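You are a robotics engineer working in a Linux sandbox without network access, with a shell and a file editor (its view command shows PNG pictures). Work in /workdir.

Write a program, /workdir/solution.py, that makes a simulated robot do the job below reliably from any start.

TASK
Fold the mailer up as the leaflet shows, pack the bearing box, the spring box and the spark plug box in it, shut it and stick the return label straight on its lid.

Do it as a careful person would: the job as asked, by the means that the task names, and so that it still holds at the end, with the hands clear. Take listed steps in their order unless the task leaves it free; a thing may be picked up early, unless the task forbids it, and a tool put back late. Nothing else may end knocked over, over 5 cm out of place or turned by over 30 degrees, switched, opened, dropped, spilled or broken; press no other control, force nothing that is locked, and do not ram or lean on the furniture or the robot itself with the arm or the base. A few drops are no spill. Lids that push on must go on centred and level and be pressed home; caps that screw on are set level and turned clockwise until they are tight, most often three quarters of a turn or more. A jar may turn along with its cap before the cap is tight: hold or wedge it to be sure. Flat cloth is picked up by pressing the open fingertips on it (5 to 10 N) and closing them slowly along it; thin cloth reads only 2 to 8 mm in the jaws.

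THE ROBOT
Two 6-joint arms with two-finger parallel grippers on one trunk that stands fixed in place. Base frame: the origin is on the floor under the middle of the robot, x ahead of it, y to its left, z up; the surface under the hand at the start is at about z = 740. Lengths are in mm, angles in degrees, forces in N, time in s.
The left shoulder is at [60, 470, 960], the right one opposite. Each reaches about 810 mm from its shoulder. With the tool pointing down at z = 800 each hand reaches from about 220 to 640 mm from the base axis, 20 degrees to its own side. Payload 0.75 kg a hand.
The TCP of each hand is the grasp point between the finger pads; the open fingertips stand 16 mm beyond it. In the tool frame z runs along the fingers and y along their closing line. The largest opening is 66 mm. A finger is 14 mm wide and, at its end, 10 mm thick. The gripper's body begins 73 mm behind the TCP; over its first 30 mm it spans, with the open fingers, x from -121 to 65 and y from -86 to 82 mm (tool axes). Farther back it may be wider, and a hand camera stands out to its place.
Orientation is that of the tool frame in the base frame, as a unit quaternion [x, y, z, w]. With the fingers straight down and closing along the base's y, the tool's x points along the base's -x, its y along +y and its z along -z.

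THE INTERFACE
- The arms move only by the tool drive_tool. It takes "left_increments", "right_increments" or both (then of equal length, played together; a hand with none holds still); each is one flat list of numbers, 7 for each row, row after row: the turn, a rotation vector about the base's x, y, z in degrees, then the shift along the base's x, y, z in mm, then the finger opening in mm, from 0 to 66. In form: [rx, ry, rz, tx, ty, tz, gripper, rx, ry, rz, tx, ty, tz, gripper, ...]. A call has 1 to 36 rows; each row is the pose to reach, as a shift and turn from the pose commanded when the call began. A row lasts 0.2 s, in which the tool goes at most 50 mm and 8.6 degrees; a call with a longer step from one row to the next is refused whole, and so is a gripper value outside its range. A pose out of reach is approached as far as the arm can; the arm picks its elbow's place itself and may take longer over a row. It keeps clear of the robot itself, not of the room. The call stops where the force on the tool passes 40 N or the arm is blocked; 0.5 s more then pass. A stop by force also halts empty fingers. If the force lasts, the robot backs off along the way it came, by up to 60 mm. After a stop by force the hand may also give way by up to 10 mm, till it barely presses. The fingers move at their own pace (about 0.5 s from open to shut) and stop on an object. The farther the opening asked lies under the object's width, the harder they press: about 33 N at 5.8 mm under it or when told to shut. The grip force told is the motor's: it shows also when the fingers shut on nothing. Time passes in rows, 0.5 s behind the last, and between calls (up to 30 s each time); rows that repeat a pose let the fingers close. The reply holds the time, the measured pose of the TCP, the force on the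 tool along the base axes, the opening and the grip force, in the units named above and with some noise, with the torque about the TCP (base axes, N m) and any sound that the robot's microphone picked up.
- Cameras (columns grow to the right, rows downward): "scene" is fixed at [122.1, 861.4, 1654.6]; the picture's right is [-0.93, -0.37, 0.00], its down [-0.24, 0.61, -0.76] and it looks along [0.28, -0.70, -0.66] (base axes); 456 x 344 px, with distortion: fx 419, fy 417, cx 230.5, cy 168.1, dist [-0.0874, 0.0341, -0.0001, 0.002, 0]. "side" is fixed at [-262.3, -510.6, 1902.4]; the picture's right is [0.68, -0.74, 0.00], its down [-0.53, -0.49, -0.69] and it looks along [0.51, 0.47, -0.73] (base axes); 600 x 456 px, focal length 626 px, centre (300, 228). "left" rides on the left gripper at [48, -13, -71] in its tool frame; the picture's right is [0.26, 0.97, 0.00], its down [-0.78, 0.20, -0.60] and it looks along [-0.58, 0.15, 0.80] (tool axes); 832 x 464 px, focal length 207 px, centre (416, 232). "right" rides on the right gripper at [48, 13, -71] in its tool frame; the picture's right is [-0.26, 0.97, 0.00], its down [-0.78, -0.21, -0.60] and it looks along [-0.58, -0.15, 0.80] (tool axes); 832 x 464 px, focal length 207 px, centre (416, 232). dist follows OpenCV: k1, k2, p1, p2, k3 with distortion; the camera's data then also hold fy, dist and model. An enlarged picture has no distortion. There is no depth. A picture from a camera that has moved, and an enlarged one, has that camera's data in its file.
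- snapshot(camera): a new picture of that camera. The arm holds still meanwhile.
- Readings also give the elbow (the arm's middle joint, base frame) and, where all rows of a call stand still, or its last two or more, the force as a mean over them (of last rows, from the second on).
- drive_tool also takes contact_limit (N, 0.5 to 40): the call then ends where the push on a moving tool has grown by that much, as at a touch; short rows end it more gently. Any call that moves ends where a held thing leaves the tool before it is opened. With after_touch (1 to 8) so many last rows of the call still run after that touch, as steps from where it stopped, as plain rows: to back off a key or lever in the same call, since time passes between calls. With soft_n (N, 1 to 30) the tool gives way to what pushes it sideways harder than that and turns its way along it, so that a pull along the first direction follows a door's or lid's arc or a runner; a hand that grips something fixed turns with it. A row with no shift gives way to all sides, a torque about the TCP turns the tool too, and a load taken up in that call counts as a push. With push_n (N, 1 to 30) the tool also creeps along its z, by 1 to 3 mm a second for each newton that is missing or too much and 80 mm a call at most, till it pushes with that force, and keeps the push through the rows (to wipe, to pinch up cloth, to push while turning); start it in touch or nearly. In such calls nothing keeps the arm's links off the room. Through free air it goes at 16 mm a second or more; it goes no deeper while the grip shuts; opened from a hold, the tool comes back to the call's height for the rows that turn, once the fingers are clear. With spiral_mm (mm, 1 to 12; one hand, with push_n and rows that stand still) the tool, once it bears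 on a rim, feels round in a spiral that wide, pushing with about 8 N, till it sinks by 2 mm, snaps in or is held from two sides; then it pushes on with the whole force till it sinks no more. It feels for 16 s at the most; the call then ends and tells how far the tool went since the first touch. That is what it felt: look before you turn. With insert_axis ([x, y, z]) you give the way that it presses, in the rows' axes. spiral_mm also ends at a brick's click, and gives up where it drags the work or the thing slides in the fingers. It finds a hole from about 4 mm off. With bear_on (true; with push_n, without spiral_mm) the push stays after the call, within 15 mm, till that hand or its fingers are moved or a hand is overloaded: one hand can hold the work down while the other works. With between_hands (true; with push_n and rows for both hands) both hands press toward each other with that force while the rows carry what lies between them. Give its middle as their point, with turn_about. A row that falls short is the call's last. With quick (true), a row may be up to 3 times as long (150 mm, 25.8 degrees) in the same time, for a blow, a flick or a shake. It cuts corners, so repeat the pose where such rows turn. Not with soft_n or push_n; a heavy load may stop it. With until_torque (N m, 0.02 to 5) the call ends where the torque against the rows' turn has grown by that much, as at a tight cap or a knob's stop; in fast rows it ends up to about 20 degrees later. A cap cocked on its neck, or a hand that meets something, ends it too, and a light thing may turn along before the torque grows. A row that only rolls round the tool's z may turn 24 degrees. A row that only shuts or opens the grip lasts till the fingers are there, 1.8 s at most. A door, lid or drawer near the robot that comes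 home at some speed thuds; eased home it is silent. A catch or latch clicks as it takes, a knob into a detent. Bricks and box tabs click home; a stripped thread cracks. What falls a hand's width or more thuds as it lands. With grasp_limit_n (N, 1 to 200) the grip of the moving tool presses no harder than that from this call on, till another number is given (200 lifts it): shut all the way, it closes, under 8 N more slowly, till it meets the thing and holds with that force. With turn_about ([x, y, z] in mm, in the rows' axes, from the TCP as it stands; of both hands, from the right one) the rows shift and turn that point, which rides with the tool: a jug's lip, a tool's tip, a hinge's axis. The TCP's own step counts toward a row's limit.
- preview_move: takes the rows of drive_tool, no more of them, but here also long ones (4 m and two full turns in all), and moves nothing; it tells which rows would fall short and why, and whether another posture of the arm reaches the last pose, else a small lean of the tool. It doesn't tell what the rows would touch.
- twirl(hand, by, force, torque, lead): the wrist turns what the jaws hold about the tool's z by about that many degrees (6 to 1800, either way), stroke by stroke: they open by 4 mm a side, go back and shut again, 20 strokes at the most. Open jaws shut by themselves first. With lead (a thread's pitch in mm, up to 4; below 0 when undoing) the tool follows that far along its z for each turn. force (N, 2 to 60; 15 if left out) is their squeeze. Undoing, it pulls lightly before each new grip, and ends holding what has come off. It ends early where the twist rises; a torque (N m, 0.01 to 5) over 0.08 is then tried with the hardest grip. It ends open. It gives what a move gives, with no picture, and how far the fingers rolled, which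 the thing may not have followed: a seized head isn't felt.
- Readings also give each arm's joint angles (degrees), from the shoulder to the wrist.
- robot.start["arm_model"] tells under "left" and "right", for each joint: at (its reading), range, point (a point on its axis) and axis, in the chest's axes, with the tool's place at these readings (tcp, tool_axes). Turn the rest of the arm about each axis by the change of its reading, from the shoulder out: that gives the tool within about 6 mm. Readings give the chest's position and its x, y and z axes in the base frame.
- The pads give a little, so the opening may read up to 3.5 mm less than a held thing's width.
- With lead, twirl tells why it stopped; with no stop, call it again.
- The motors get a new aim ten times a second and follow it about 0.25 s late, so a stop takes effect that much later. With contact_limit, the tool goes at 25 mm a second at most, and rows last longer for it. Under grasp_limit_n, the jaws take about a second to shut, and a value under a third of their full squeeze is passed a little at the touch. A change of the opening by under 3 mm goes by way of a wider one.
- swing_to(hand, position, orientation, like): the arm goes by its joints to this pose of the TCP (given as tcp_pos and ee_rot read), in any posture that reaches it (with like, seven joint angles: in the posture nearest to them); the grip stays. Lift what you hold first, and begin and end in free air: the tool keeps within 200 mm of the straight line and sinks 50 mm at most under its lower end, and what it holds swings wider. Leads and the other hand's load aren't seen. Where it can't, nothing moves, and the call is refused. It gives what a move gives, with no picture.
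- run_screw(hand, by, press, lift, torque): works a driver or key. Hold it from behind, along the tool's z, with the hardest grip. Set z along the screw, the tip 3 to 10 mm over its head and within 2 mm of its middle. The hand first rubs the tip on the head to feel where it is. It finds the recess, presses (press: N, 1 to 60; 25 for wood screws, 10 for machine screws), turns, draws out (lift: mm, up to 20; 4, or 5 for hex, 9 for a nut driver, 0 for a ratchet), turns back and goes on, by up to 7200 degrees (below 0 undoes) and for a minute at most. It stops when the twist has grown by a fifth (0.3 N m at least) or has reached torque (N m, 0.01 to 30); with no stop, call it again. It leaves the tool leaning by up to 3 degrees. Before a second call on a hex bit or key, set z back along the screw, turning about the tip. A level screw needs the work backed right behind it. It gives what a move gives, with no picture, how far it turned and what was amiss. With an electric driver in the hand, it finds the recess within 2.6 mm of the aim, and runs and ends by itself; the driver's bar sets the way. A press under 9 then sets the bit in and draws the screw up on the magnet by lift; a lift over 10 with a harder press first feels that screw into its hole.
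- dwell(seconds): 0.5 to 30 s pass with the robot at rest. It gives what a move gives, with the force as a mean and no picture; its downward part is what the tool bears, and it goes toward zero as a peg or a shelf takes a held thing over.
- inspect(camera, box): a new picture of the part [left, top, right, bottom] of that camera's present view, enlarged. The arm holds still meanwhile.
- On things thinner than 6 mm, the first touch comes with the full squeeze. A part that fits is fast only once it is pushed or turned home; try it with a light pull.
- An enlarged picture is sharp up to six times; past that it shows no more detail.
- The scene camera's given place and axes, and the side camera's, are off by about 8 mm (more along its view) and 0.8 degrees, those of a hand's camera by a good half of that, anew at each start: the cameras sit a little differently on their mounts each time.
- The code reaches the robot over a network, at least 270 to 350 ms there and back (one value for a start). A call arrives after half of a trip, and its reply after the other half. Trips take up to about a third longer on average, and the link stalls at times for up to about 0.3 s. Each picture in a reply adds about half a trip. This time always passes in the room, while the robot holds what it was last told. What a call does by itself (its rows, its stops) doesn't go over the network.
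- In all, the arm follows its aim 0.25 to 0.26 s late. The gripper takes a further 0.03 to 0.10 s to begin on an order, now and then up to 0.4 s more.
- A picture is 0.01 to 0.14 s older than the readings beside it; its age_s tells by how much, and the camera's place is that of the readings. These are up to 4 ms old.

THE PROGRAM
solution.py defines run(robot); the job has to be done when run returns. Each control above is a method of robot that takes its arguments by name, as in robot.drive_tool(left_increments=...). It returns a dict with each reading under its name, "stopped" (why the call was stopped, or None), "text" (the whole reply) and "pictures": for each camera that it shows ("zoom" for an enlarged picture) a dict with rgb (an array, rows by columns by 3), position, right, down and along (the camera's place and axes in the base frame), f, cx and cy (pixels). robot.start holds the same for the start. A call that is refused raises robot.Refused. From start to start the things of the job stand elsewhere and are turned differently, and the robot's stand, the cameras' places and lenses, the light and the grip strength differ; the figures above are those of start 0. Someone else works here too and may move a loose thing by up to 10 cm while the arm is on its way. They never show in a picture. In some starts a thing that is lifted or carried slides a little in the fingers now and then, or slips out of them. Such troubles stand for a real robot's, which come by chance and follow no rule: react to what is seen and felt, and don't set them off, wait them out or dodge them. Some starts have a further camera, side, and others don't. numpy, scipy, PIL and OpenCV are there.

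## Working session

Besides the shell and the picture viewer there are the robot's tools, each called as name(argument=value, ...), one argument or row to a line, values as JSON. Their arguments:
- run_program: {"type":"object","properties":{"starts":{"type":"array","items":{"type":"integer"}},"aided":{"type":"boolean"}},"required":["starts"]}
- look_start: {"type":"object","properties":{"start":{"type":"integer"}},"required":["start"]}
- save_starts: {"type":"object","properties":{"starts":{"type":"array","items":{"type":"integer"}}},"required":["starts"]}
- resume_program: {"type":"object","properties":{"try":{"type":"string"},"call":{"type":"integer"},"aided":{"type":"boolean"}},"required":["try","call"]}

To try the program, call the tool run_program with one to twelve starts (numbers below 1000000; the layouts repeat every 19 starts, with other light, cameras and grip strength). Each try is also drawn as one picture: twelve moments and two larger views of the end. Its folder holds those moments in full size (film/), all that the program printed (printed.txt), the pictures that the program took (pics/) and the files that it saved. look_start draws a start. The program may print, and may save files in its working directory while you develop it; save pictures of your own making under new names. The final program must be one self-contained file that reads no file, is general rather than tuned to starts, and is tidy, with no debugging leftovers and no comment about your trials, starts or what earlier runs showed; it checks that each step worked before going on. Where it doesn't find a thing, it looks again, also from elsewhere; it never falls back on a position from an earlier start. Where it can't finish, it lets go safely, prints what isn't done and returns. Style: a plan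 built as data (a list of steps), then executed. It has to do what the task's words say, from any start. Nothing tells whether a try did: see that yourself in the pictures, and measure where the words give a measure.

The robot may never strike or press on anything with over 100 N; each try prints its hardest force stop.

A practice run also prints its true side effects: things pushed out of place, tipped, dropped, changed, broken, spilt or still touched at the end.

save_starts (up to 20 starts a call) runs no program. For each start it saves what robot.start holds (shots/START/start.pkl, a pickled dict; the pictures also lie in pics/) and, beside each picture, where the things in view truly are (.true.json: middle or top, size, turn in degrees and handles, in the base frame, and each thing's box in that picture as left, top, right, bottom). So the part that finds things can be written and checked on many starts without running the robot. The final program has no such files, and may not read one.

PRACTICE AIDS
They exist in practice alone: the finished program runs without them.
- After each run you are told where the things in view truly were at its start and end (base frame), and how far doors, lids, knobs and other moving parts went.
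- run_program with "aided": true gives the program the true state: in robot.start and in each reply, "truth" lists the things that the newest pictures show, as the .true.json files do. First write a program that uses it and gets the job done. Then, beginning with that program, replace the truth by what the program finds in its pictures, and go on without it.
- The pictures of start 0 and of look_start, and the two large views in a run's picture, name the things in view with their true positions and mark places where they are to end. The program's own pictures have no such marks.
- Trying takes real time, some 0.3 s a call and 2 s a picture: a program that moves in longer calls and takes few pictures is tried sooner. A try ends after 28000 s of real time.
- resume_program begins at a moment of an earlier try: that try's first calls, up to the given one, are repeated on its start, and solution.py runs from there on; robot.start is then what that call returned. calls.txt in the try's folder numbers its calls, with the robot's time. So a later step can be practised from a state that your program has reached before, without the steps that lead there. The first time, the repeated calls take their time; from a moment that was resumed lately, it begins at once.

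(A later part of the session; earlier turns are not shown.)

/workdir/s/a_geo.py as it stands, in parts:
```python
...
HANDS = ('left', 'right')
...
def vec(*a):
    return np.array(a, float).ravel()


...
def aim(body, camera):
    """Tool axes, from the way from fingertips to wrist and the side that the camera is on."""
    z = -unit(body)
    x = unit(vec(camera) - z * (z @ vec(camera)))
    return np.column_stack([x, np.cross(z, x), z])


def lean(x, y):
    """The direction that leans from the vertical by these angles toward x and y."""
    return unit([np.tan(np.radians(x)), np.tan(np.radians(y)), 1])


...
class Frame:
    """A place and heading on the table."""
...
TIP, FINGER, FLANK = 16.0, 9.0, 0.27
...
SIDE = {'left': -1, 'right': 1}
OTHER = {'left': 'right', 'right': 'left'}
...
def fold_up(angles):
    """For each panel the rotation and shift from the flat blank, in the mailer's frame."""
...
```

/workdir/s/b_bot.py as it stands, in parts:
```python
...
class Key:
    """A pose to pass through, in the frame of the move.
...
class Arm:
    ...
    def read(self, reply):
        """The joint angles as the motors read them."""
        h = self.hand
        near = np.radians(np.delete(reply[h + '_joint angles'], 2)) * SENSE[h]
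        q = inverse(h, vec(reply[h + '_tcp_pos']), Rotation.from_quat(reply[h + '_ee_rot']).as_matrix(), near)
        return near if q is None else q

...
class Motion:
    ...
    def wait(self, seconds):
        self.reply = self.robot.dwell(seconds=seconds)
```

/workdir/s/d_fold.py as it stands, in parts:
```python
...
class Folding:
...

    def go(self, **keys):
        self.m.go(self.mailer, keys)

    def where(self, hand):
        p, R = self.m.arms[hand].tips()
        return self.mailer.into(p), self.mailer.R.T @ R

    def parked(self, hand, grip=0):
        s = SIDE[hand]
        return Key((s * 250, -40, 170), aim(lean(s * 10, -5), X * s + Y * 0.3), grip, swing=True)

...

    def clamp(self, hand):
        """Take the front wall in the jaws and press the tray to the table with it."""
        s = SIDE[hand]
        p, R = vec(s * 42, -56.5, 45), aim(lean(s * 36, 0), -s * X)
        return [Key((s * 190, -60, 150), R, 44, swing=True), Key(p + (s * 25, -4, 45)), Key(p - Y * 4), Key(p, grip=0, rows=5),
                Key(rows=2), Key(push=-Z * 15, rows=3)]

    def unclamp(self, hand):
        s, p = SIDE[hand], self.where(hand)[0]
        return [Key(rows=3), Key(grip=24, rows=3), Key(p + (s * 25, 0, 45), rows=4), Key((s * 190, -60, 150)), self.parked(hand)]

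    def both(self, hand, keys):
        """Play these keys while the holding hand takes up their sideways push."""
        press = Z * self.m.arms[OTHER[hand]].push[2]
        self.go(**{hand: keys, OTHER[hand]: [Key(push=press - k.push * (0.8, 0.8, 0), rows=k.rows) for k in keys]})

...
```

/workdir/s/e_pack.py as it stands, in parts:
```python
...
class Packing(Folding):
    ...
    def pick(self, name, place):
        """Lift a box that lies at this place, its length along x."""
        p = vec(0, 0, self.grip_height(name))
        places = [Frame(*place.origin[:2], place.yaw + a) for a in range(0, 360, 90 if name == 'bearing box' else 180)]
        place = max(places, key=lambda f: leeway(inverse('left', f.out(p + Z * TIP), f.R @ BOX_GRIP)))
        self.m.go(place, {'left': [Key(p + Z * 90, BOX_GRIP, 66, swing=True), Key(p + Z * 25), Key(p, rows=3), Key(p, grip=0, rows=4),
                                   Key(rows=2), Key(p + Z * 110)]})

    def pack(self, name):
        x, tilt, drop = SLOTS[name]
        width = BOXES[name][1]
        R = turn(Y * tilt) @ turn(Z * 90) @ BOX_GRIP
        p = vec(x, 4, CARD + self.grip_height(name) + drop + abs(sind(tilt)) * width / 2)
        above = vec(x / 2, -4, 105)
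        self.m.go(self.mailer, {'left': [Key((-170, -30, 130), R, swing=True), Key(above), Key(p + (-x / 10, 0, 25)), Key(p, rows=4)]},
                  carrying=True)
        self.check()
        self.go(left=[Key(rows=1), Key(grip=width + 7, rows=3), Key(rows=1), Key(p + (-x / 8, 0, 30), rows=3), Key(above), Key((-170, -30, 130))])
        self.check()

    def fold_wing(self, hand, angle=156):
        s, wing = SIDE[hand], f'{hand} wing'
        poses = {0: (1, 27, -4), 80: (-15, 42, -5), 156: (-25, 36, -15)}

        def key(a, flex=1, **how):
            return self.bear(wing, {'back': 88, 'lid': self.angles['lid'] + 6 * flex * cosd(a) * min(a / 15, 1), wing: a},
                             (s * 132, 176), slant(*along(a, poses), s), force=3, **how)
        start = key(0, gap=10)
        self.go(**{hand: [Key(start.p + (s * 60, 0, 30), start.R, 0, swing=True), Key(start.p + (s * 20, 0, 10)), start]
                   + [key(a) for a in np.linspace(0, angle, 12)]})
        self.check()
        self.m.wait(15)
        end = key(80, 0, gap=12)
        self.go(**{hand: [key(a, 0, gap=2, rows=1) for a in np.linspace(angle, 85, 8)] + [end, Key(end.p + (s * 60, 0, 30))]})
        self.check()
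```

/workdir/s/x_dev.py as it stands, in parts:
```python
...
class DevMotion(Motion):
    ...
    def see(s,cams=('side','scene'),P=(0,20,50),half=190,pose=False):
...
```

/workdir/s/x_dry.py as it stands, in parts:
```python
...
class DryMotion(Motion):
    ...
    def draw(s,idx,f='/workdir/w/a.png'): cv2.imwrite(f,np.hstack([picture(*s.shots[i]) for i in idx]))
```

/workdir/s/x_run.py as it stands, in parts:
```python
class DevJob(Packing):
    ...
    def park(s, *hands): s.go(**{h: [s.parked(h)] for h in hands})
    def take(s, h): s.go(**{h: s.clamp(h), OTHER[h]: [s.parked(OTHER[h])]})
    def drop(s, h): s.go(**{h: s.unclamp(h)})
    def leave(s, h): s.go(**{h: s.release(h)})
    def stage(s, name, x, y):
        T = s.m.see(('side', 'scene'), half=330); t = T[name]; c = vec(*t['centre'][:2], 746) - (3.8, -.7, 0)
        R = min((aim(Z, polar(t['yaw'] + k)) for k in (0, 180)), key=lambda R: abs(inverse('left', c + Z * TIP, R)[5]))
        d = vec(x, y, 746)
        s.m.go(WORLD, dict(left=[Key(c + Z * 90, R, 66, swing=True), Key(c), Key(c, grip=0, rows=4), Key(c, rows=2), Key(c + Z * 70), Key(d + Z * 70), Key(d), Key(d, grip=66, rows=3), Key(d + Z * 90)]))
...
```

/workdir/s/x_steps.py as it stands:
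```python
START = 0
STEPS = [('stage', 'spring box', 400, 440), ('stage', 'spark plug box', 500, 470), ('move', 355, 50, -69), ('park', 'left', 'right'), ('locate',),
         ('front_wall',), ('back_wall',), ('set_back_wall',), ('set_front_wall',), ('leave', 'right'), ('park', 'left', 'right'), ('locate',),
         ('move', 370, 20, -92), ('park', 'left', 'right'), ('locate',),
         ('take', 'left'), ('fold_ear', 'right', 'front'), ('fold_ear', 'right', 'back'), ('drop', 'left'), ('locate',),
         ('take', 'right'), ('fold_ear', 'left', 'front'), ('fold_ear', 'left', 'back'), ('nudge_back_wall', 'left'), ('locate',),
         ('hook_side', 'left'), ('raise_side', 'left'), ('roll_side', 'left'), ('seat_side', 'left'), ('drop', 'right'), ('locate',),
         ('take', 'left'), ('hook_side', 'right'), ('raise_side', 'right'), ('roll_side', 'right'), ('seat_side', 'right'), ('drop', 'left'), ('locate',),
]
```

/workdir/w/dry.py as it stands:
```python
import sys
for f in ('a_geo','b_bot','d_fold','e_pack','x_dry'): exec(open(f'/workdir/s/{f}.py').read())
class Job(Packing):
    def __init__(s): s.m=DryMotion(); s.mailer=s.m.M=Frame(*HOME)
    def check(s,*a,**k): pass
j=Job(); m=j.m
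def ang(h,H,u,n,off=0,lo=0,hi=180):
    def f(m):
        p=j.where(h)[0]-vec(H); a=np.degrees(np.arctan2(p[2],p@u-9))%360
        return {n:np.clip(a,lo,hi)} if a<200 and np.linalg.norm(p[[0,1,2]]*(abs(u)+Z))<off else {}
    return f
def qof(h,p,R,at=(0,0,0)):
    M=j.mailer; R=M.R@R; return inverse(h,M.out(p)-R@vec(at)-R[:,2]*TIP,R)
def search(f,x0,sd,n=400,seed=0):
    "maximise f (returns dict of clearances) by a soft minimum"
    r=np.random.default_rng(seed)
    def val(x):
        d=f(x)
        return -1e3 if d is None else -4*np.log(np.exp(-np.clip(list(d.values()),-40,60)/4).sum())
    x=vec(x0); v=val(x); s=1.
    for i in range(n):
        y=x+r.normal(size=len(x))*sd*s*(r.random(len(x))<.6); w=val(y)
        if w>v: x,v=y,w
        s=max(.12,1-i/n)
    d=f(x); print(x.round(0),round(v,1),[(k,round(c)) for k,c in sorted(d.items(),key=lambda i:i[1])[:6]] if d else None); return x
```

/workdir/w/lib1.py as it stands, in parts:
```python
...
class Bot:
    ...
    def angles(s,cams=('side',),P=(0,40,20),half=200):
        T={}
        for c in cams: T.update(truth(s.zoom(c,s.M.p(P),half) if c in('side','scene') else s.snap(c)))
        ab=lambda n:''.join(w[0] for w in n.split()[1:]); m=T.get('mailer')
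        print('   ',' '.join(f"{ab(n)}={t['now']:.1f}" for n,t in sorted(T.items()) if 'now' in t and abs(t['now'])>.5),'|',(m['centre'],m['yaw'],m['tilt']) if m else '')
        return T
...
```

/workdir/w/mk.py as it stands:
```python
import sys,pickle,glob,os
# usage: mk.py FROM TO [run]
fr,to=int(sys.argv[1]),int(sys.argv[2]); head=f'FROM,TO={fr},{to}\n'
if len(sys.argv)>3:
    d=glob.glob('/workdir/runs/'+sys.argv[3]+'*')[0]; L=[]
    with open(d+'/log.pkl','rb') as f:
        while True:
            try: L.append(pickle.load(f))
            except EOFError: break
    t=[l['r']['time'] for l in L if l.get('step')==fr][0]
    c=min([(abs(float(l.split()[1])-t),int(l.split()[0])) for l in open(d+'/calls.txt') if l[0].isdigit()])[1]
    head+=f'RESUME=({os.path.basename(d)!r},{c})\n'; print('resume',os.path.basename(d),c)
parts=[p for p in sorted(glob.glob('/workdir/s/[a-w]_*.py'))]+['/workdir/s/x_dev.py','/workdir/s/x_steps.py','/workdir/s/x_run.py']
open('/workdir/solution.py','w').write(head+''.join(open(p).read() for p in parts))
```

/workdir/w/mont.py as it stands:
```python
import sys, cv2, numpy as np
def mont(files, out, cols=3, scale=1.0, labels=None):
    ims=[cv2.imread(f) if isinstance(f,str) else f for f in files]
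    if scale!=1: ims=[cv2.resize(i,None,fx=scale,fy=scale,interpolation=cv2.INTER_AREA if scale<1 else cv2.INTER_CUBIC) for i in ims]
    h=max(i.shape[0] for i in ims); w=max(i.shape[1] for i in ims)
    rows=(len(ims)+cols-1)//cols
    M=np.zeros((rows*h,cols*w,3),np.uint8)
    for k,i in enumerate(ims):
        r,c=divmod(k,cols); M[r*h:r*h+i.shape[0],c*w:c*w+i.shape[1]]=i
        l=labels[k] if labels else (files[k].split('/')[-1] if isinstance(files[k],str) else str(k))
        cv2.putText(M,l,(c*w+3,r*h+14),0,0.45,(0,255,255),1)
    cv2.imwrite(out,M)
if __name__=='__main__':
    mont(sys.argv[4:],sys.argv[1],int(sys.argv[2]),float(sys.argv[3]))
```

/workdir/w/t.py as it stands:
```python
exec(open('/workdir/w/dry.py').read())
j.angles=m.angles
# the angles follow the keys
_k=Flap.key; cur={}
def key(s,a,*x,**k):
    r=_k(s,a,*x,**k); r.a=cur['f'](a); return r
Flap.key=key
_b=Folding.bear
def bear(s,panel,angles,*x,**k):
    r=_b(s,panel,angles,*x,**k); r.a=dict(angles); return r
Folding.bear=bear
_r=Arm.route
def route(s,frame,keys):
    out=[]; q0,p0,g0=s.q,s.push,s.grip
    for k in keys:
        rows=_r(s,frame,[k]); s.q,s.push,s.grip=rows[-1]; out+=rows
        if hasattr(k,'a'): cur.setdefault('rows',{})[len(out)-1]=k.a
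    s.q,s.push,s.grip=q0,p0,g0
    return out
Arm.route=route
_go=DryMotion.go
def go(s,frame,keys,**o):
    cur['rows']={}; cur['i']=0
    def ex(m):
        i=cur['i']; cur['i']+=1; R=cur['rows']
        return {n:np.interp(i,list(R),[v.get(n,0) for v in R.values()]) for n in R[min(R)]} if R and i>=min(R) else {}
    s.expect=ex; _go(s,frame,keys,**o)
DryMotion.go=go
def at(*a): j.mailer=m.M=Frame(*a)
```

```bash
cd /workdir; python3 - <<'EOF'
s=open('s/d_fold.py').read()
s=s.replace('''    def clamp(self, hand):
        """Take the front wall in the jaws and press the tray to the table with it."""
        s = SIDE[hand]
        p, R = vec(s * 42, -56.5, 45), aim(lean(s * 36, 0), -s * X)
        return [Key((s * 190, -60, 150), R, 44, swing=True), Key(p + (s * 25, -4, 45)), Key(p - Y * 4), Key(p, grip=0, rows=5),
                Key(rows=2), Key(push=-Z * 15, rows=3)]

    def unclamp(self, hand):
        s, p = SIDE[hand], self.where(hand)[0]
        return [Key(rows=3), Key(grip=24, rows=3), Key(p + (s * 25, 0, 45), rows=4), Key((s * 190, -60, 150)), self.parked(hand)]
''','''    def clamp(self, hand, x=42, tilt=36):
        """Take the front wall in the jaws and press the tray to the table with it."""
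        s = SIDE[hand]
        body = lean(s * tilt, 0)
        p, R = vec(s * x, -56.5, 45), aim(body, -s * X)
        return [Key((s * 190, -100, 150), R, 44, swing=True), Key(p + body * 70 - Y * 44), Key(p + body * 50 - Y * 4), Key(p - Y * 4),
                Key(p, grip=0, rows=5), Key(rows=2), Key(push=-Z * 15, rows=3)]

    def unclamp(self, hand):
        p, R = self.where(hand)
        return [Key(rows=3), Key(grip=24, rows=3), Key(p - R[:, 2] * 50, rows=4), Key(p - R[:, 2] * 70 - Y * 44),
                Key((SIDE[hand] * 190, -100, 150)), self.parked(hand)]
''')
open('s/d_fold.py','w').write(s)
s=open('s/e_pack.py').read()
s=s.replace("[Key((-170, -30, 130), R, swing=True), Key(above)","[Key((-300, -50, 130), R, swing=True), Key(above)").replace("Key(above), Key((-170, -30, 130))]","Key(above), Key((-250, -40, 130))]")
s+='''
    def steady(self, hand):
        """Press on top of a side wall, clear of the lid and its wing."""
        s = SIDE[hand]
        body = lean(s * 44, 0)
        p, R, corner = vec(s * 103.5, 0, 66), aim(body, -s * X), (-6.5, 0, 0)
        return [Key(p + (s * 90, -20, 80), R, 0, swing=True), Key(p + (s * 8, 0, 25), at=corner), Key(p + Z * 2, at=corner, rows=3),
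                Key(p, push=(-s * 2, 0, -24), at=corner, rows=4)]

    def touch(self, panel, angles, spot, R, force=0, drag=0, gap=0, rows=2):
        """A corner of the shut fingertips pushes on this spot of the outer face, and drags it toward the hinge."""
        Rf, tf = fold_up(angles)[panel]
        normal = Rf[:, 2]
        corner = vec(6.5, FINGER, 0) * np.tanh(8 * normal @ R)
        return Key(Rf @ vec(*spot, -gap) + tf, R, 0, normal * force - Rf[:, 1] * drag, rows, corner)

    def tuck_key(self, lid, tuck, reach, force, drag, *tilt, **how):
        return self.touch('tuck', {'back': 90, 'lid': lid, 'tuck': tuck}, (8, 229.5 + reach), aim(lean(*tilt), -Y), force, drag, **how)

    def tuck_path(self, table):
        return [self.tuck_key(*row) for (a, _), (b, n) in zip(table, table[1:]) for row in np.linspace(a, b, n + 1)[1:]]

    def close_lid(self):
        start = self.tuck_key(-4, 0, 42, 0, 0, -55, 42, gap=12)
        self.go(left=[Key(start.p + (-170, 20, 30), start.R, 0, swing=True), Key(start.p + (0, 5, 30)), start])
        self.both('left', self.tuck_path([((-4, 0, 42, 0, 0, -55, 42), 0), ((13, 3, 42, 2, 0, -50, 32), 3), ((40, 3, 43, 2, 0, -40, 12), 5)]))
        self.check()
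        self.both('left', self.tuck_path([((40, 3, 43, 2, 0, -40, 12), 0), ((88, 3, 44, 2, 0, -22, -12), 9), ((88, 16, 42, 6, 0, -20, -16), 3)]))
        self.check()
        self.both('left', self.tuck_path([((88, 16, 42, 6, 0, -20, -16), 0), ((87, 35, 34, 8, 1, -18, -22), 3), ((84, 62, 33, 10, 3, -16, -24), 4)]))
        self.check()

    def tuck_in(self):
        self.both('left', self.tuck_path([((84, 62, 33, 10, 3, -16, -24), 0), ((76, 72, 33, 7, 4, -16, -24), 3), ((62, 86, 33, 7, 3, -16, -24), 3),
                                          ((53, 100, 33, 7, 1, -16, -24), 3)]))
        self.check()
        self.both('left', self.tuck_path([((53, 100, 33, 7, 1, -16, -24), 0), ((54, 118, 33, 7.5, -1, -16, -24), 3)]))
        self.check()
        self.both('left', self.tuck_path([((54, 118, 33, 7.5, -1, -16, -24), 0), ((66, 114, 33, 6.5, -2, -16, -24), 3)]))
        self.check()
        end = self.tuck_key(66, 100, 33, 0, 0, -16, -24, gap=14)
        self.both('left', [self.tuck_key(66, 104, 33, 1, 0, -16, -24), end, Key(end.p + (0, -5, 60), rows=3)])
        self.check()

    def press_lid(self):
        R = aim(lean(-16, 0), -Y)

        def key(a, **how):
            return self.touch('lid', {'back': 90, 'lid': a}, (0, 214), R, **how)
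        self.go(left=[key(60, gap=12, rows=None)] + [key(a, force=3) for a in (66, 72, 78, 84, 90)] + [key(92, force=12, rows=3)])
        self.check()
        self.m.wait(15)
        self.go(left=[key(90), key(90, gap=10), key(90, gap=60), self.parked('left')])
        self.check()
'''
open('s/e_pack.py','w').write(s)
EOF
cat > w/t3.py <<'EOF'
exec(open('/workdir/w/t.py').read())
_t=Packing.touch
def touch(s,panel,angles,*x,**k):
    r=_t(s,panel,angles,*x,**k); r.a=dict(angles); return r
Packing.touch=touch
at(377,23,-87)
TRAY={'front':90,'back':88,'lid':1,**{f'{h} {p}':90 for h in HANDS for p in ('outer','top','inner','front ear','back ear')}}
m.angles.update(TRAY); m.wait=lambda t:None
m.limit=-99; j.go(left=[j.parked('left')],right=[j.parked('right')]); m.limit=14
for h in HANDS[::-1]:
    o=OTHER[h]; j.go(**{o:j.clamp(o,32,12),h:[j.parked(h)]}); print('wing',h); j.fold_wing(h); m.angles.update({h+' wing':90,'lid':1}); j.go(**{h:[j.parked(h)]}); j.go(**{o:j.unclamp(o)})
print('steady'); j.go(right=j.steady('right')); j.close_lid(); j.tuck_in(); m.angles.update(lid=66,tuck=103); j.press_lid()
m.draw([13,15,17,19])
EOF
python3 w/t3.py
```

```text
#1 n57 l.fing/front=-2@54
wing right
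#2 n42 l.fing/front=-2@0 r.fing/rwing=-0@20 r.fing/lid=13@41
#3 n13 l.fing/front=-2@0 r.fing/rwing=1@7
#4 n13 l.fing/front=-2@0
#5 n55 l.fing/front=-2@0
#6 n56 r.fing/front=-2@53 r.rail/rwing=8@50
wing left
#7 n54 r.fing/front=-2@0 l.fing/lwing=-0@32 r.rail/rwing=8@37 r.wrist/rwing=12@33 l.fing/lid=13@53
#8 n13 r.fing/front=-2@0 l.fing/lwing=1@0 r.rail/rwing=9@0 l.fing/lid=14@0
#9 n25 r.fing/front=-2@0 r.rail/rwing=8@0
#10 n54 r.fing/front=-2@0 r.rail/rwing=8@8
steady
#11 n38 r.fing/rtop=-0@37 r.fing/router=-0@37 r.fing/rinner=5@37 r.fing/rwing=7@33 r.fing/rback ear=10@37 r.fing/rfront ear=11@37
#12 n25 r.fing/rtop=-0@0 r.fing/router=-0@0 r.fing/rinner=5@0 r.fing/rwing=8@24 r.fing/rback ear=10@0 l.fing/tuck=11@24 r.fing/rfront ear=11@0
#13 n16 l.fing/tuck=-2@0 r.fing/rtop=-0@14 r.fing/router=-0@14 r.fing/rwing=0@12 r.fing/rinner=5@8 r.fing/rback ear=11@8 r.fing/rfront ear=11@8
#14 n24 l.fing/tuck=-3@0 r.fing/rtop=-0@22 r.fing/router=-0@22 r.fing/rwing=0@10 r.fing/lid=0@14 r.fing/rinner=5@4 r.fing/rfront ear=11@4
#15 n14 l.fing/tuck=-1@0 r.fing/rtop=-0@12 r.fing/router=-0@12 r.fing/lid=3@13 r.fing/rwing=3@13 r.fing/rinner=5@0 r.fing/rfront ear=11@0
#16 n18 r.fing/rtop=-0@16 r.fing/router=-0@16 r.fing/rwing=0@2 r.fing/lid=0@2 l.fing/tuck=1@17 r.fing/rinner=5@0 l.fing/front=9@6
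#17 n6 r.fing/rtop=-0@4 r.fing/router=-0@4 l.fing/tuck=-0@5 r.fing/rwing=0@0 r.fing/rinner=5@0 l.fing/lid=7@5 r.fing/lid=8@5
#18 n6 l.fing/tuck=-0@4 r.fing/rtop=-0@4 r.fing/router=-0@4 r.fing/rwing=0@4 l.fing/lid=3@5 r.fing/lid=4@5 r.fing/rinner=5@0
#19 n7 r.fing/rtop=-0@4 r.fing/router=-0@4 l.fing/tuck=-0@1 r.fing/rwing=1@2 r.fing/lid=4@0 r.fing/rinner=5@0 l.fing/lid=5@0
#20 n18 r.fing/rtop=-0@0 r.fing/router=-0@0 l.fing/lid=-0@13 r.fing/rwing=0@9 r.fing/lid=0@11 r.fing/rinner=5@0 l.fing/tuck=6@17
#21 n29 r.fing/rtop=-0@0 r.fing/router=-0@0 l.fing/lid=-0@1 r.fing/rinner=5@0 l.fing/tuck=7@1 r.fing/rwing=8@1 r.fing/lid=8@1
```

```bash
cd /workdir; python3 - <<'EOF'
s=open('s/e_pack.py').read()
a=s.index("        body = lean(s * 44, 0)"); b=s.index("    def touch(")
s=s[:a]+'''        p, R = vec(s * 103, 0, 67.5), aim(lean(s * 38, 0), -s * X)
        return [Key(p + (s * 90, -20, 80), R, 0, swing=True), Key(p + (s * 8, 0, 25)), Key(p + Z * 3, rows=3),
                Key(p, push=(-s * 4, 0, -24), rows=4)]

'''+s[b:]
s=s.replace('''    def steady(self''','''    def steady(self''')
open('s/e_pack.py','w').write(s)
s=open('s/d_fold.py').read()
s=s.replace('''        press = Z * self.m.arms[OTHER[hand]].push[2]
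''','''        press = self.pressing
''').replace('''    def go(self, **keys):
        self.m.go(self.mailer, keys)
''','''    def go(self, **keys):
        self.m.go(self.mailer, keys)
''')
s=s.replace("        press = self.pressing\n","        press = Z * self.m.arms[OTHER[hand]].push[2] + inward\n").replace("def both(self, hand, keys):","def both(self, hand, keys, inward=0):")
open('s/d_fold.py','w').write(s)
s=open('s/e_pack.py').read()
s=s.replace("self.both('left', ","self.shut_with(")
s=s.replace("    def close_lid(self):","    def shut_with(self, keys):\n        self.both('left', keys, -4 * X)\n\n    def close_lid(self):")
open('s/e_pack.py','w').write(s)
s=open('s/x_steps.py').read()
s=s.replace("('locate',),\n]","""('locate',),
         ('fetch', 'bearing box'), ('fetch', 'spring box'), ('fetch', 'spark plug box'), ('locate',),
         ('take', 'left', 32, 12), ('fold_wing', 'right'), ('park', 'right'), ('drop', 'left'), ('locate',),
         ('take', 'right', 28, 8), ('fold_wing', 'left'), ('park', 'left'), ('drop', 'right'), ('locate',),
         ('lean_on', 'right'), ('close_lid',), ('tuck_in',), ('press_lid',),
]""")
open('s/x_steps.py','w').write(s)
s=open('s/x_run.py').read()
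s=s.replace("def take(s, h): s.go(**{h: s.clamp(h),","def take(s, h, *a): s.go(**{h: s.clamp(h, *a),")
s=s.replace("    def stage(","""    def lean_on(s, h): s.go(**{h: s.steady(h)})
    def fetch(s, name):
        t = s.m.see(('side', 'scene'), P=(-400, 100, 0), half=250)[name]
        s.pick(name, Frame(t['centre'][0] - 3.8, t['centre'][1] + .7, t['yaw'])); s.pack(name)
    def stage(""")
open('s/x_run.py','w').write(s)
EOF
python3 w/t3.py | tail -12; python3 w/mk.py 38 52 053
```

```text
steady
#11 n40 r.fing/router=1@39 r.fing/rtop=1@39 r.fing/rinner=5@39 r.fing/rwing=9@35 r.fing/rback ear=11@39 r.fing/rfront ear=12@39 r.cube/rwing=14@39
#12 n25 r.fing/router=1@0 r.fing/rtop=1@0 r.fing/rinner=5@0 r.fing/rwing=10@24 l.fing/tuck=11@24 r.fing/rback ear=11@0 r.fing/rfront ear=12@0
#13 n16 l.fing/tuck=-2@0 r.fing/router=1@6 r.fing/rtop=1@6 r.fing/rwing=3@13 r.fing/rinner=5@6 r.cube/lid=5@5 r.cube/tuck=8@7
#14 n24 l.fing/tuck=-3@0 r.fing/router=1@14 r.fing/rtop=1@14 r.fing/rwing=3@16 r.fing/lid=3@16 r.fing/rinner=5@14 r.cube/tuck=8@0
#15 n14 l.fing/tuck=-1@0 r.fing/router=1@12 r.fing/rtop=1@12 r.fing/rwing=3@10 r.fing/lid=3@13 r.fing/rinner=5@12 r.fing/rfront ear=12@12
#16 n18 r.fing/router=1@12 r.fing/rtop=1@12 l.fing/tuck=1@17 r.fing/rwing=3@0 r.fing/lid=3@0 r.fing/rinner=5@12 l.fing/front=9@6
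#17 n6 l.fing/tuck=-0@5 r.fing/router=1@0 r.fing/rtop=1@0 r.fing/rwing=4@5 r.fing/rinner=5@0 l.fing/lid=7@5 r.fing/lid=10@5
#18 n6 l.fing/tuck=-0@4 r.fing/router=1@0 r.fing/rtop=1@0 l.fing/lid=3@5 r.fing/rwing=3@2 r.fing/rinner=5@0 l.fing/front=5@5
#19 n7 l.fing/tuck=-0@1 r.fing/router=1@0 r.fing/rtop=1@0 r.fing/rwing=4@0 r.fing/rinner=5@0 l.fing/lid=5@0 l.fing/front=7@0
#20 n18 l.fing/lid=-0@13 r.fing/router=1@0 r.fing/rtop=1@0 r.fing/rwing=3@12 r.fing/lid=3@12 r.fing/rinner=5@0 l.fing/tuck=6@17
#21 n29 l.fing/lid=-0@1 r.fing/router=1@0 r.fing/rtop=1@0 r.fing/rinner=5@0 l.fing/tuck=7@1 r.fing/rwing=8@1 r.fing/lid=8@1
resume 053_start0 166
```

View /workdir/w/a.png

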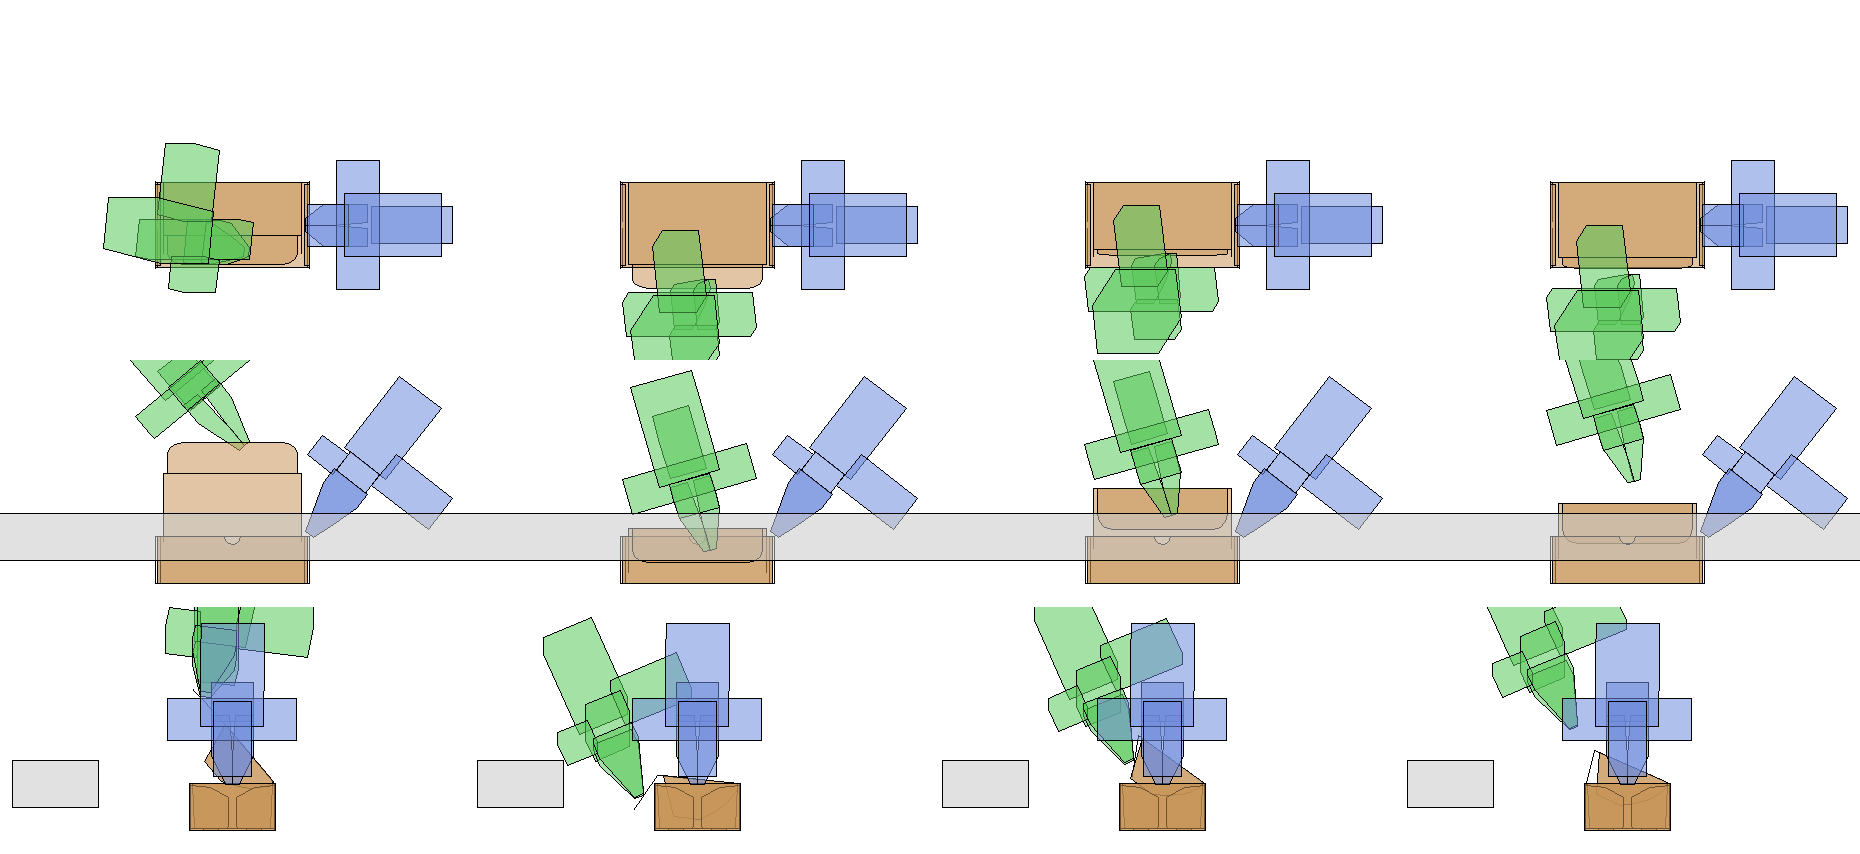

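resume_program(
  try="053_start0",
  call=166,
  aided=true,
)

```text
start 0: the program ran to its end; ended at 785 s after 65 calls; force stops 0; side effects: none; picture: runs/054_start0/film.png
truly, at the start (base frame, mm): mailer middle [374.0, -22.0, 741.0], turned -84.0 degrees; bearing box middle [595.0, 392.0, 749.0], turned -48.0 degrees; mailer inside top [378.0, -21.0, 743.0], turned -84.0 degrees; spring box middle [424.0, 280.0, 749.0], turned 48.0 degrees; spark plug box middle [605.0, 232.0, 751.0], turned 101.0 degrees; return label middle [554.0, -312.0, 815.0], turned -120.0 degrees; mailer front wall middle [287.0, -30.0, 741.0], turned to 0.0 degrees (shut 90.0, open 0.0); mailer right outer wall middle [388.0, -156.0, 741.0], turned to -0.0 degrees (shut 90.0, open 0.0); mailer right front ear middle [300.0, -155.0, 741.0], turned to -0.0 degrees (shut 90.0, open 0.0); mailer right wall top middle [391.0, -191.0, 741.0], turned to 0.0 degrees (shut 90.0, open 0.0); mailer back wall middle [462.0, -13.0, 741.0], turned to -0.0 degrees (shut 90.0, open 0.0); mailer right back ear middle [473.0, -138.0, 741.0], turned to 0.0 degrees (shut 90.0, open 0.0); mailer right inner wall middle [394.0, -225.0, 741.0], turned to 0.0 degrees (shut 90.0, open 0.0); mailer left front ear middle [276.0, 94.0, 741.0], turned to -0.0 degrees (shut 90.0, open 0.0); mailer left outer wall middle [361.0, 113.0, 741.0], turned to -0.0 degrees (shut 90.0, open 0.0); mailer left back ear middle [448.0, 111.0, 741.0], turned to 0.0 degrees (shut 90.0, open 0.0)
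truly, at the end (base frame, mm): mailer middle [384.0, 21.0, 741.0], turned -87.0 degrees; bearing box middle [386.0, 68.0, 752.0], turned 2.0 degrees; mailer inside top [388.0, 21.0, 743.0], turned -87.0 degrees; spring box middle [390.0, -23.0, 752.0], turned 2.0 degrees; spark plug box middle [387.0, 18.0, 754.0], turned -178.0 degrees; return label middle [554.0, -312.0, 815.0], turned -120.0 degrees; mailer right lid wing middle [423.0, -65.0, 860.0], turned to 101.4 degrees (shut 90.0, open 0.0); mailer left lid wing middle [415.0, 110.0, 860.0], turned to 102.3 degrees (shut 90.0, open 0.0); mailer right wall top middle [388.0, -79.0, 804.0], turned to 91.2 degrees (shut 90.0, open 0.0); mailer left wall top middle [379.0, 121.0, 804.0], turned to 91.8 degrees (shut 90.0, open 0.0); mailer right outer wall middle [389.0, -82.0, 773.0], turned to 89.6 degrees (shut 90.0, open 0.0); mailer right front ear middle [357.0, -80.0, 771.0], turned to 89.5 degrees (shut 90.0, open 0.0); mailer left front ear middle [348.0, 120.0, 771.0], turned to 89.5 degrees (shut 90.0, open 0.0); mailer left outer wall middle [379.0, 125.0, 773.0], turned to 89.6 degrees (shut 90.0, open 0.0); mailer right inner wall middle [388.0, -75.0, 773.0], turned to 88.2 degrees (shut 90.0, open 0.0); mailer left inner wall middle [379.0, 117.0, 773.0], turned to 87.5 degrees (shut 90.0, open 0.0)
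truly, parts that move: mailer front wall turns from 90 (shut) to 0 (open) degrees: 0 at the start, 0 to 91 on the way, 90.7 at the end; mailer right outer wall turns from 90 (shut) to 0 (open) degrees: -0 at the start, -0 to 90.4 on the way, 89.6 at the end; mailer right front ear turns from 90 (shut) to 0 (open) degrees: -0 at the start, -12.7 to 152.6 on the way, 89.5 at the end; mailer right wall top turns from 90 (shut) to 0 (open) degrees: 0 at the start, -0.2 to 97.3 on the way, 91.2 at the end; mailer back wall turns from 90 (shut) to 0 (open) degrees: -0 at the start, -0 to 90.3 on the way, 89.9 at the end; mailer right back ear turns from 90 (shut) to 0 (open) degrees: 0 at the start, -11.7 to 153 on the way, 89.5 at the end; mailer right inner wall turns from 90 (shut) to 0 (open) degrees: 0 at the start, 0 to 99.6 on the way, 88.2 at the end; mailer left front ear turns from 90 (shut) to 0 (open) degrees: -0 at the start, -12.7 to 152.8 on the way, 89.5 at the end
38 fetch bearing box
    lt=92 rt=91 lo=90 lfe=90 rfe=90 ro=90 li=87 ri=88 | ([381.0, 23.0, 741.0], -87.0, 0) 
t572 l[-1,2,115] e[-1,2,-2] g53
t586 l[-40,6,17] e[1,2,4] g53
    li=87 lo=90 lbe=90 lt=92 back=87 lfe=90 front=90 ri=88 | ([382.0, 22.0, 741.0], -87.0, 0) 
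t592 l[-248,-39,130] e[2,1,0] g61
    lt=92 lfe=90 lo=90 li=87 lbe=90 rt=91 rfe=90 ro=90 | ([382.0, 22.0, 741.0], -87.0, 0) 
== 39 fetch spring box
    lt=92 lfe=90 lo=90 li=87 lbe=90 rt=91 rfe=90 ro=90 | ([382.0, 22.0, 741.0], -87.0, 0) 
t602 l[1,1,114] e[1,1,-2] g45
t609 l[45,5,11] e[0,1,-1] g45
    ri=88 ro=90 rfe=90 rbe=90 rt=91 front=90 back=87 li=87 | ([382.0, 22.0, 741.0], -87.0, 0) 
t616 l[-247,-40,128] e[3,0,-2] g53
    lt=92 lfe=90 lo=90 li=87 lbe=90 rt=91 rfe=90 ro=90 | ([382.0, 22.0, 741.0], -87.0, 0) 
== 40 fetch spark plug box
    lt=92 lfe=90 lo=90 li=87 lbe=90 rt=91 rfe=90 ro=90 | ([382.0, 22.0, 741.0], -87.0, 0) 
t631 l[-2,0,120] e[-2,0,0] g23
t644 l[4,5,23] e[0,1,3] g23
    front=90 back=87 ri=88 li=87 rt=91 ro=90 rfe=90 rbe=90 lt=92 | ([382.0, 22.0, 741.0], -87.0, 0) 
t651 l[-248,-40,130] e[2,0,0] g31
    lt=92 lfe=90 lo=90 li=87 lbe=90 rt=91 rfe=90 ro=90 | ([382.0, 22.0, 741.0], -87.0, 0) 
== 41 locate
    lt=92 lfe=90 lo=90 li=87 lbe=90 rt=91 rfe=90 ro=90 | ([382.0, 22.0, 741.0], -87.0, 0) [378.3  23.  -86.7]
== 42 take left 32 12
t668 l[-32,-58,45] e[0,-1,0] g2 r[247,-38,172] e[-3,2,2]
== 43 fold_wing right
t678 r[61,44,123] e[2,2,-1]
    rw=168 front=91 lfe=90 lid=-4 rt=91 lt=92 li=87 lo=90 rbe=90 | ([383.0, 23.0, 741.0], -86.0, 0) 
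t698 r[178,29,156] e[-1,0,1]
    front=91 lfe=90 lt=92 li=87 lo=90 lbe=90 rw=102 back=90 rt=91 | ([383.0, 23.0, 741.0], -86.0, 0) 
== 44 park right
t703 r[249,-39,170] e[-1,1,0]
== 45 drop left
t716 l[-250,-39,171] e[0,1,1]
== 46 locate
    rw=102 lt=92 rt=91 lo=90 lfe=90 rfe=90 ro=90 li=87 ri=88 | ([383.0, 23.0, 741.0], -87.0, 0) [379.2  23.6 -86.6]
== 47 take right 28 8
t731 r[27,-58,44] e[-1,-1,-1] g2 l[-249,-37,175] e[1,3,5]
== 48 fold_wing left
t743 l[-61,46,123] e[-2,3,-1]
    lw=170 front=91 rfe=90 lid=-5 lt=92 rt=91 ri=88 ro=90 lbe=90 | ([383.0, 21.0, 741.0], -88.0, 0) 
t763 l[-178,29,155] e[1,-1,0]
    front=91 rfe=90 rt=91 ri=88 ro=90 lw=102 rbe=90 back=90 rw=101 lid=-2 | ([384.0, 21.0, 741.0], -88.0, 0) 
== 49 park left
t770 l[-250,-39,172] e[0,1,2]
== 50 drop right
t784 r[249,-41,169] e[-1,-1,-1]
== 51 locate
    rw=101 lw=102 rt=91 lt=92 ro=90 rfe=90 lfe=90 lo=90 ri=88 li=88 | ([384.0, 21.0, 741.0], -87.0, 0) [379.9  21.9 -87.3]
```

```bash
cd /workdir; sed -i 's/def fold_wing(self, hand, angle=156)/def fold_wing(self, hand, angle=146)/' s/e_pack.py; python3 w/mk.py 52 99 054
```

```text
resume 054_start0 229
```

resume_program(
  try="054_start0",
  call=229,
  aided=true,
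)

```text
start 0: the program ran to its end; ended at 861 s after 33 calls; force stops 0; side effects: return box right side is still touched; return box right roll is still touched; picture: runs/055_start0/film.png
truly, at the start (base frame, mm): mailer middle [374.0, -22.0, 741.0], turned -84.0 degrees; bearing box middle [595.0, 392.0, 749.0], turned -48.0 degrees; mailer inside top [378.0, -21.0, 743.0], turned -84.0 degrees; spring box middle [424.0, 280.0, 749.0], turned 48.0 degrees; spark plug box middle [605.0, 232.0, 751.0], turned 101.0 degrees; return label middle [554.0, -312.0, 815.0], turned -120.0 degrees; mailer front wall middle [287.0, -30.0, 741.0], turned to 0.0 degrees (shut 90.0, open 0.0); mailer right outer wall middle [388.0, -156.0, 741.0], turned to -0.0 degrees (shut 90.0, open 0.0); mailer right front ear middle [300.0, -155.0, 741.0], turned to -0.0 degrees (shut 90.0, open 0.0); mailer right wall top middle [391.0, -191.0, 741.0], turned to 0.0 degrees (shut 90.0, open 0.0); mailer back wall middle [462.0, -13.0, 741.0], turned to -0.0 degrees (shut 90.0, open 0.0); mailer right back ear middle [473.0, -138.0, 741.0], turned to 0.0 degrees (shut 90.0, open 0.0); mailer right inner wall middle [394.0, -225.0, 741.0], turned to 0.0 degrees (shut 90.0, open 0.0); mailer left front ear middle [276.0, 94.0, 741.0], turned to -0.0 degrees (shut 90.0, open 0.0); mailer left outer wall middle [361.0, 113.0, 741.0], turned to -0.0 degrees (shut 90.0, open 0.0); mailer left back ear middle [448.0, 111.0, 741.0], turned to 0.0 degrees (shut 90.0, open 0.0)
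truly, at the end (base frame, mm): mailer middle [394.0, 23.0, 741.0], turned -92.0 degrees; bearing box middle [400.0, 70.0, 752.0], turned -3.0 degrees; mailer inside top [398.0, 23.0, 743.0], turned -92.0 degrees; spring box middle [396.0, -22.0, 752.0], turned -3.0 degrees; spark plug box middle [397.0, 19.0, 754.0], turned 178.0 degrees; return label middle [554.0, -312.0, 815.0], turned -120.0 degrees; mailer right wall top middle [390.0, -76.0, 804.0], turned to 91.1 degrees (shut 90.0, open 0.0); mailer right lid wing middle [387.0, -64.0, 817.0], turned to 101.3 degrees (shut 90.0, open 0.0); mailer right outer wall middle [390.0, -80.0, 773.0], turned to 90.4 degrees (shut 90.0, open 0.0); mailer right inner wall middle [390.0, -73.0, 773.0], turned to 88.3 degrees (shut 90.0, open 0.0); mailer right back ear middle [421.0, -78.0, 771.0], turned to 90.4 degrees (shut 90.0, open 0.0); mailer lid middle [404.0, 23.0, 835.0], turned to 54.6 degrees (shut 90.0, open 0.0); mailer front wall middle [339.0, 25.0, 773.0], turned to 91.2 degrees (shut 90.0, open 0.0); mailer back wall middle [450.0, 21.0, 773.0], turned to 91.2 degrees (shut 90.0, open 0.0); mailer tuck flap middle [332.0, 26.0, 874.0], turned to 17.3 degrees (shut 90.0, open 0.0); mailer left lid wing middle [395.0, 110.0, 817.0], turned to 102.9 degrees (shut 90.0, open 0.0)
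truly, parts that move: mailer front wall turns from 90 (shut) to 0 (open) degrees: 0 at the start, 0 to 91.2 on the way, 91.2 at the end; mailer right outer wall turns from 90 (shut) to 0 (open) degrees: -0 at the start, -0 to 90.4 on the way, 90.4 at the end; mailer right front ear turns from 90 (shut) to 0 (open) degrees: -0 at the start, -0 to -0 on the way, -0 at the end; mailer right wall top turns from 90 (shut) to 0 (open) degrees: 0 at the start, 0 to 91.4 on the way, 91.1 at the end; mailer back wall turns from 90 (shut) to 0 (open) degrees: -0 at the start, -0 to 91.2 on the way, 91.2 at the end; mailer right back ear turns from 90 (shut) to 0 (open) degrees: 0 at the start, 0 to 90.4 on the way, 90.4 at the end; mailer right inner wall turns from 90 (shut) to 0 (open) degrees: 0 at the start, 0 to 88.3 on the way, 88.3 at the end; mailer left front ear turns from 90 (shut) to 0 (open) degrees: -0 at the start, -0 to -0 on the way, -0 at the end
    rw=101 lw=103 rt=91 lt=92 ro=90 lo=90 ri=88 li=88 rbe=90 | ([383.0, 22.0, 741.0], -87.0, 0) [379.6  22.3 -86.9]
== 52 lean_on right
t794 r[104,-2,62] e[1,-2,-5]
== 53 close_lid
t800 l[10,86,211] e[2,0,0]
t804 l[16,-35,187] e[0,1,1] r[104,-2,62] e[1,-2,-5]
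    rt=91 tuck=3 rw=101 ro=90 ri=88 rbe=90 lid=37 front=90 back=91 lw=103 | ([383.0, 22.0, 741.0], -87.0, 0) 
t811 l[16,-90,63] e[0,4,1] r[104,-2,62] e[1,-2,-5]
    rt=91 tuck=13 rw=101 ro=90 ri=88 rbe=90 front=90 lid=88 back=91 lw=103 | ([383.0, 22.0, 741.0], -87.0, 0) 
t816 l[15,-81,48] e[-1,-2,-1] r[104,-2,62] e[1,-2,-6]
    rt=91 tuck=48 rw=101 ro=90 front=91 ri=88 rbe=90 lid=86 lw=103 back=91 | ([385.0, 22.0, 741.0], -88.0, 0) 
== 54 tuck_in
t821 l[12,-46,102] e[-3,8,1] r[104,-3,62] e[1,-3,-6]
    rt=91 tuck=25 rw=101 ro=90 ri=88 rbe=90 lid=72 front=91 lw=103 back=90 | ([394.0, 23.0, 741.0], -93.0, 0) 
t824 l[9,-36,95] e[-2,9,0] r[104,-3,62] e[1,-3,-6]
    rt=91 rw=101 tuck=24 ro=90 ri=88 rbe=90 lid=76 front=91 lw=103 lt=92 | ([394.0, 23.0, 741.0], -93.0, 0) 
t828 l[5,-42,74] e[-3,10,0] r[104,-3,62] e[1,-3,-6]
    rt=91 tuck=24 rw=101 ro=90 ri=88 front=91 rbe=90 lid=87 lw=103 lt=92 | ([394.0, 23.0, 741.0], -93.0, 0) 
t831 l[8,-71,142] e[0,1,1] r[104,-3,62] e[1,-3,-6]
    rt=91 rw=101 tuck=24 ro=90 ri=88 rbe=90 lid=55 front=91 back=90 lw=103 | ([394.0, 23.0, 741.0], -92.0, 0) 
== 55 press_lid
t836 l[8,-34,68] e[0,6,3]
    rt=91 rw=101 ro=90 tuck=16 ri=88 lid=88 front=91 rbe=90 lw=103 back=91 | ([394.0, 23.0, 741.0], -92.0, 0) 
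t860 l[-250,-39,170] e[0,1,0]
    rt=91 rw=101 ro=90 ri=88 rbe=90 lid=55 front=91 back=91 tuck=17 lt=92 lw=103 | ([394.0, 23.0, 741.0], -92.0, 0)
```

```bash
cd /workdir; ls runs/055_start0/pics/*.png | wc -l; F=$(ls runs/055_start0/pics/*zoom.png); python3 w/mont.py w/a.png 4 0.62 $(echo "$F" | sed -n '4p;6p;7p;8p;9p;10p;12p;14p')
```

```text
20
```

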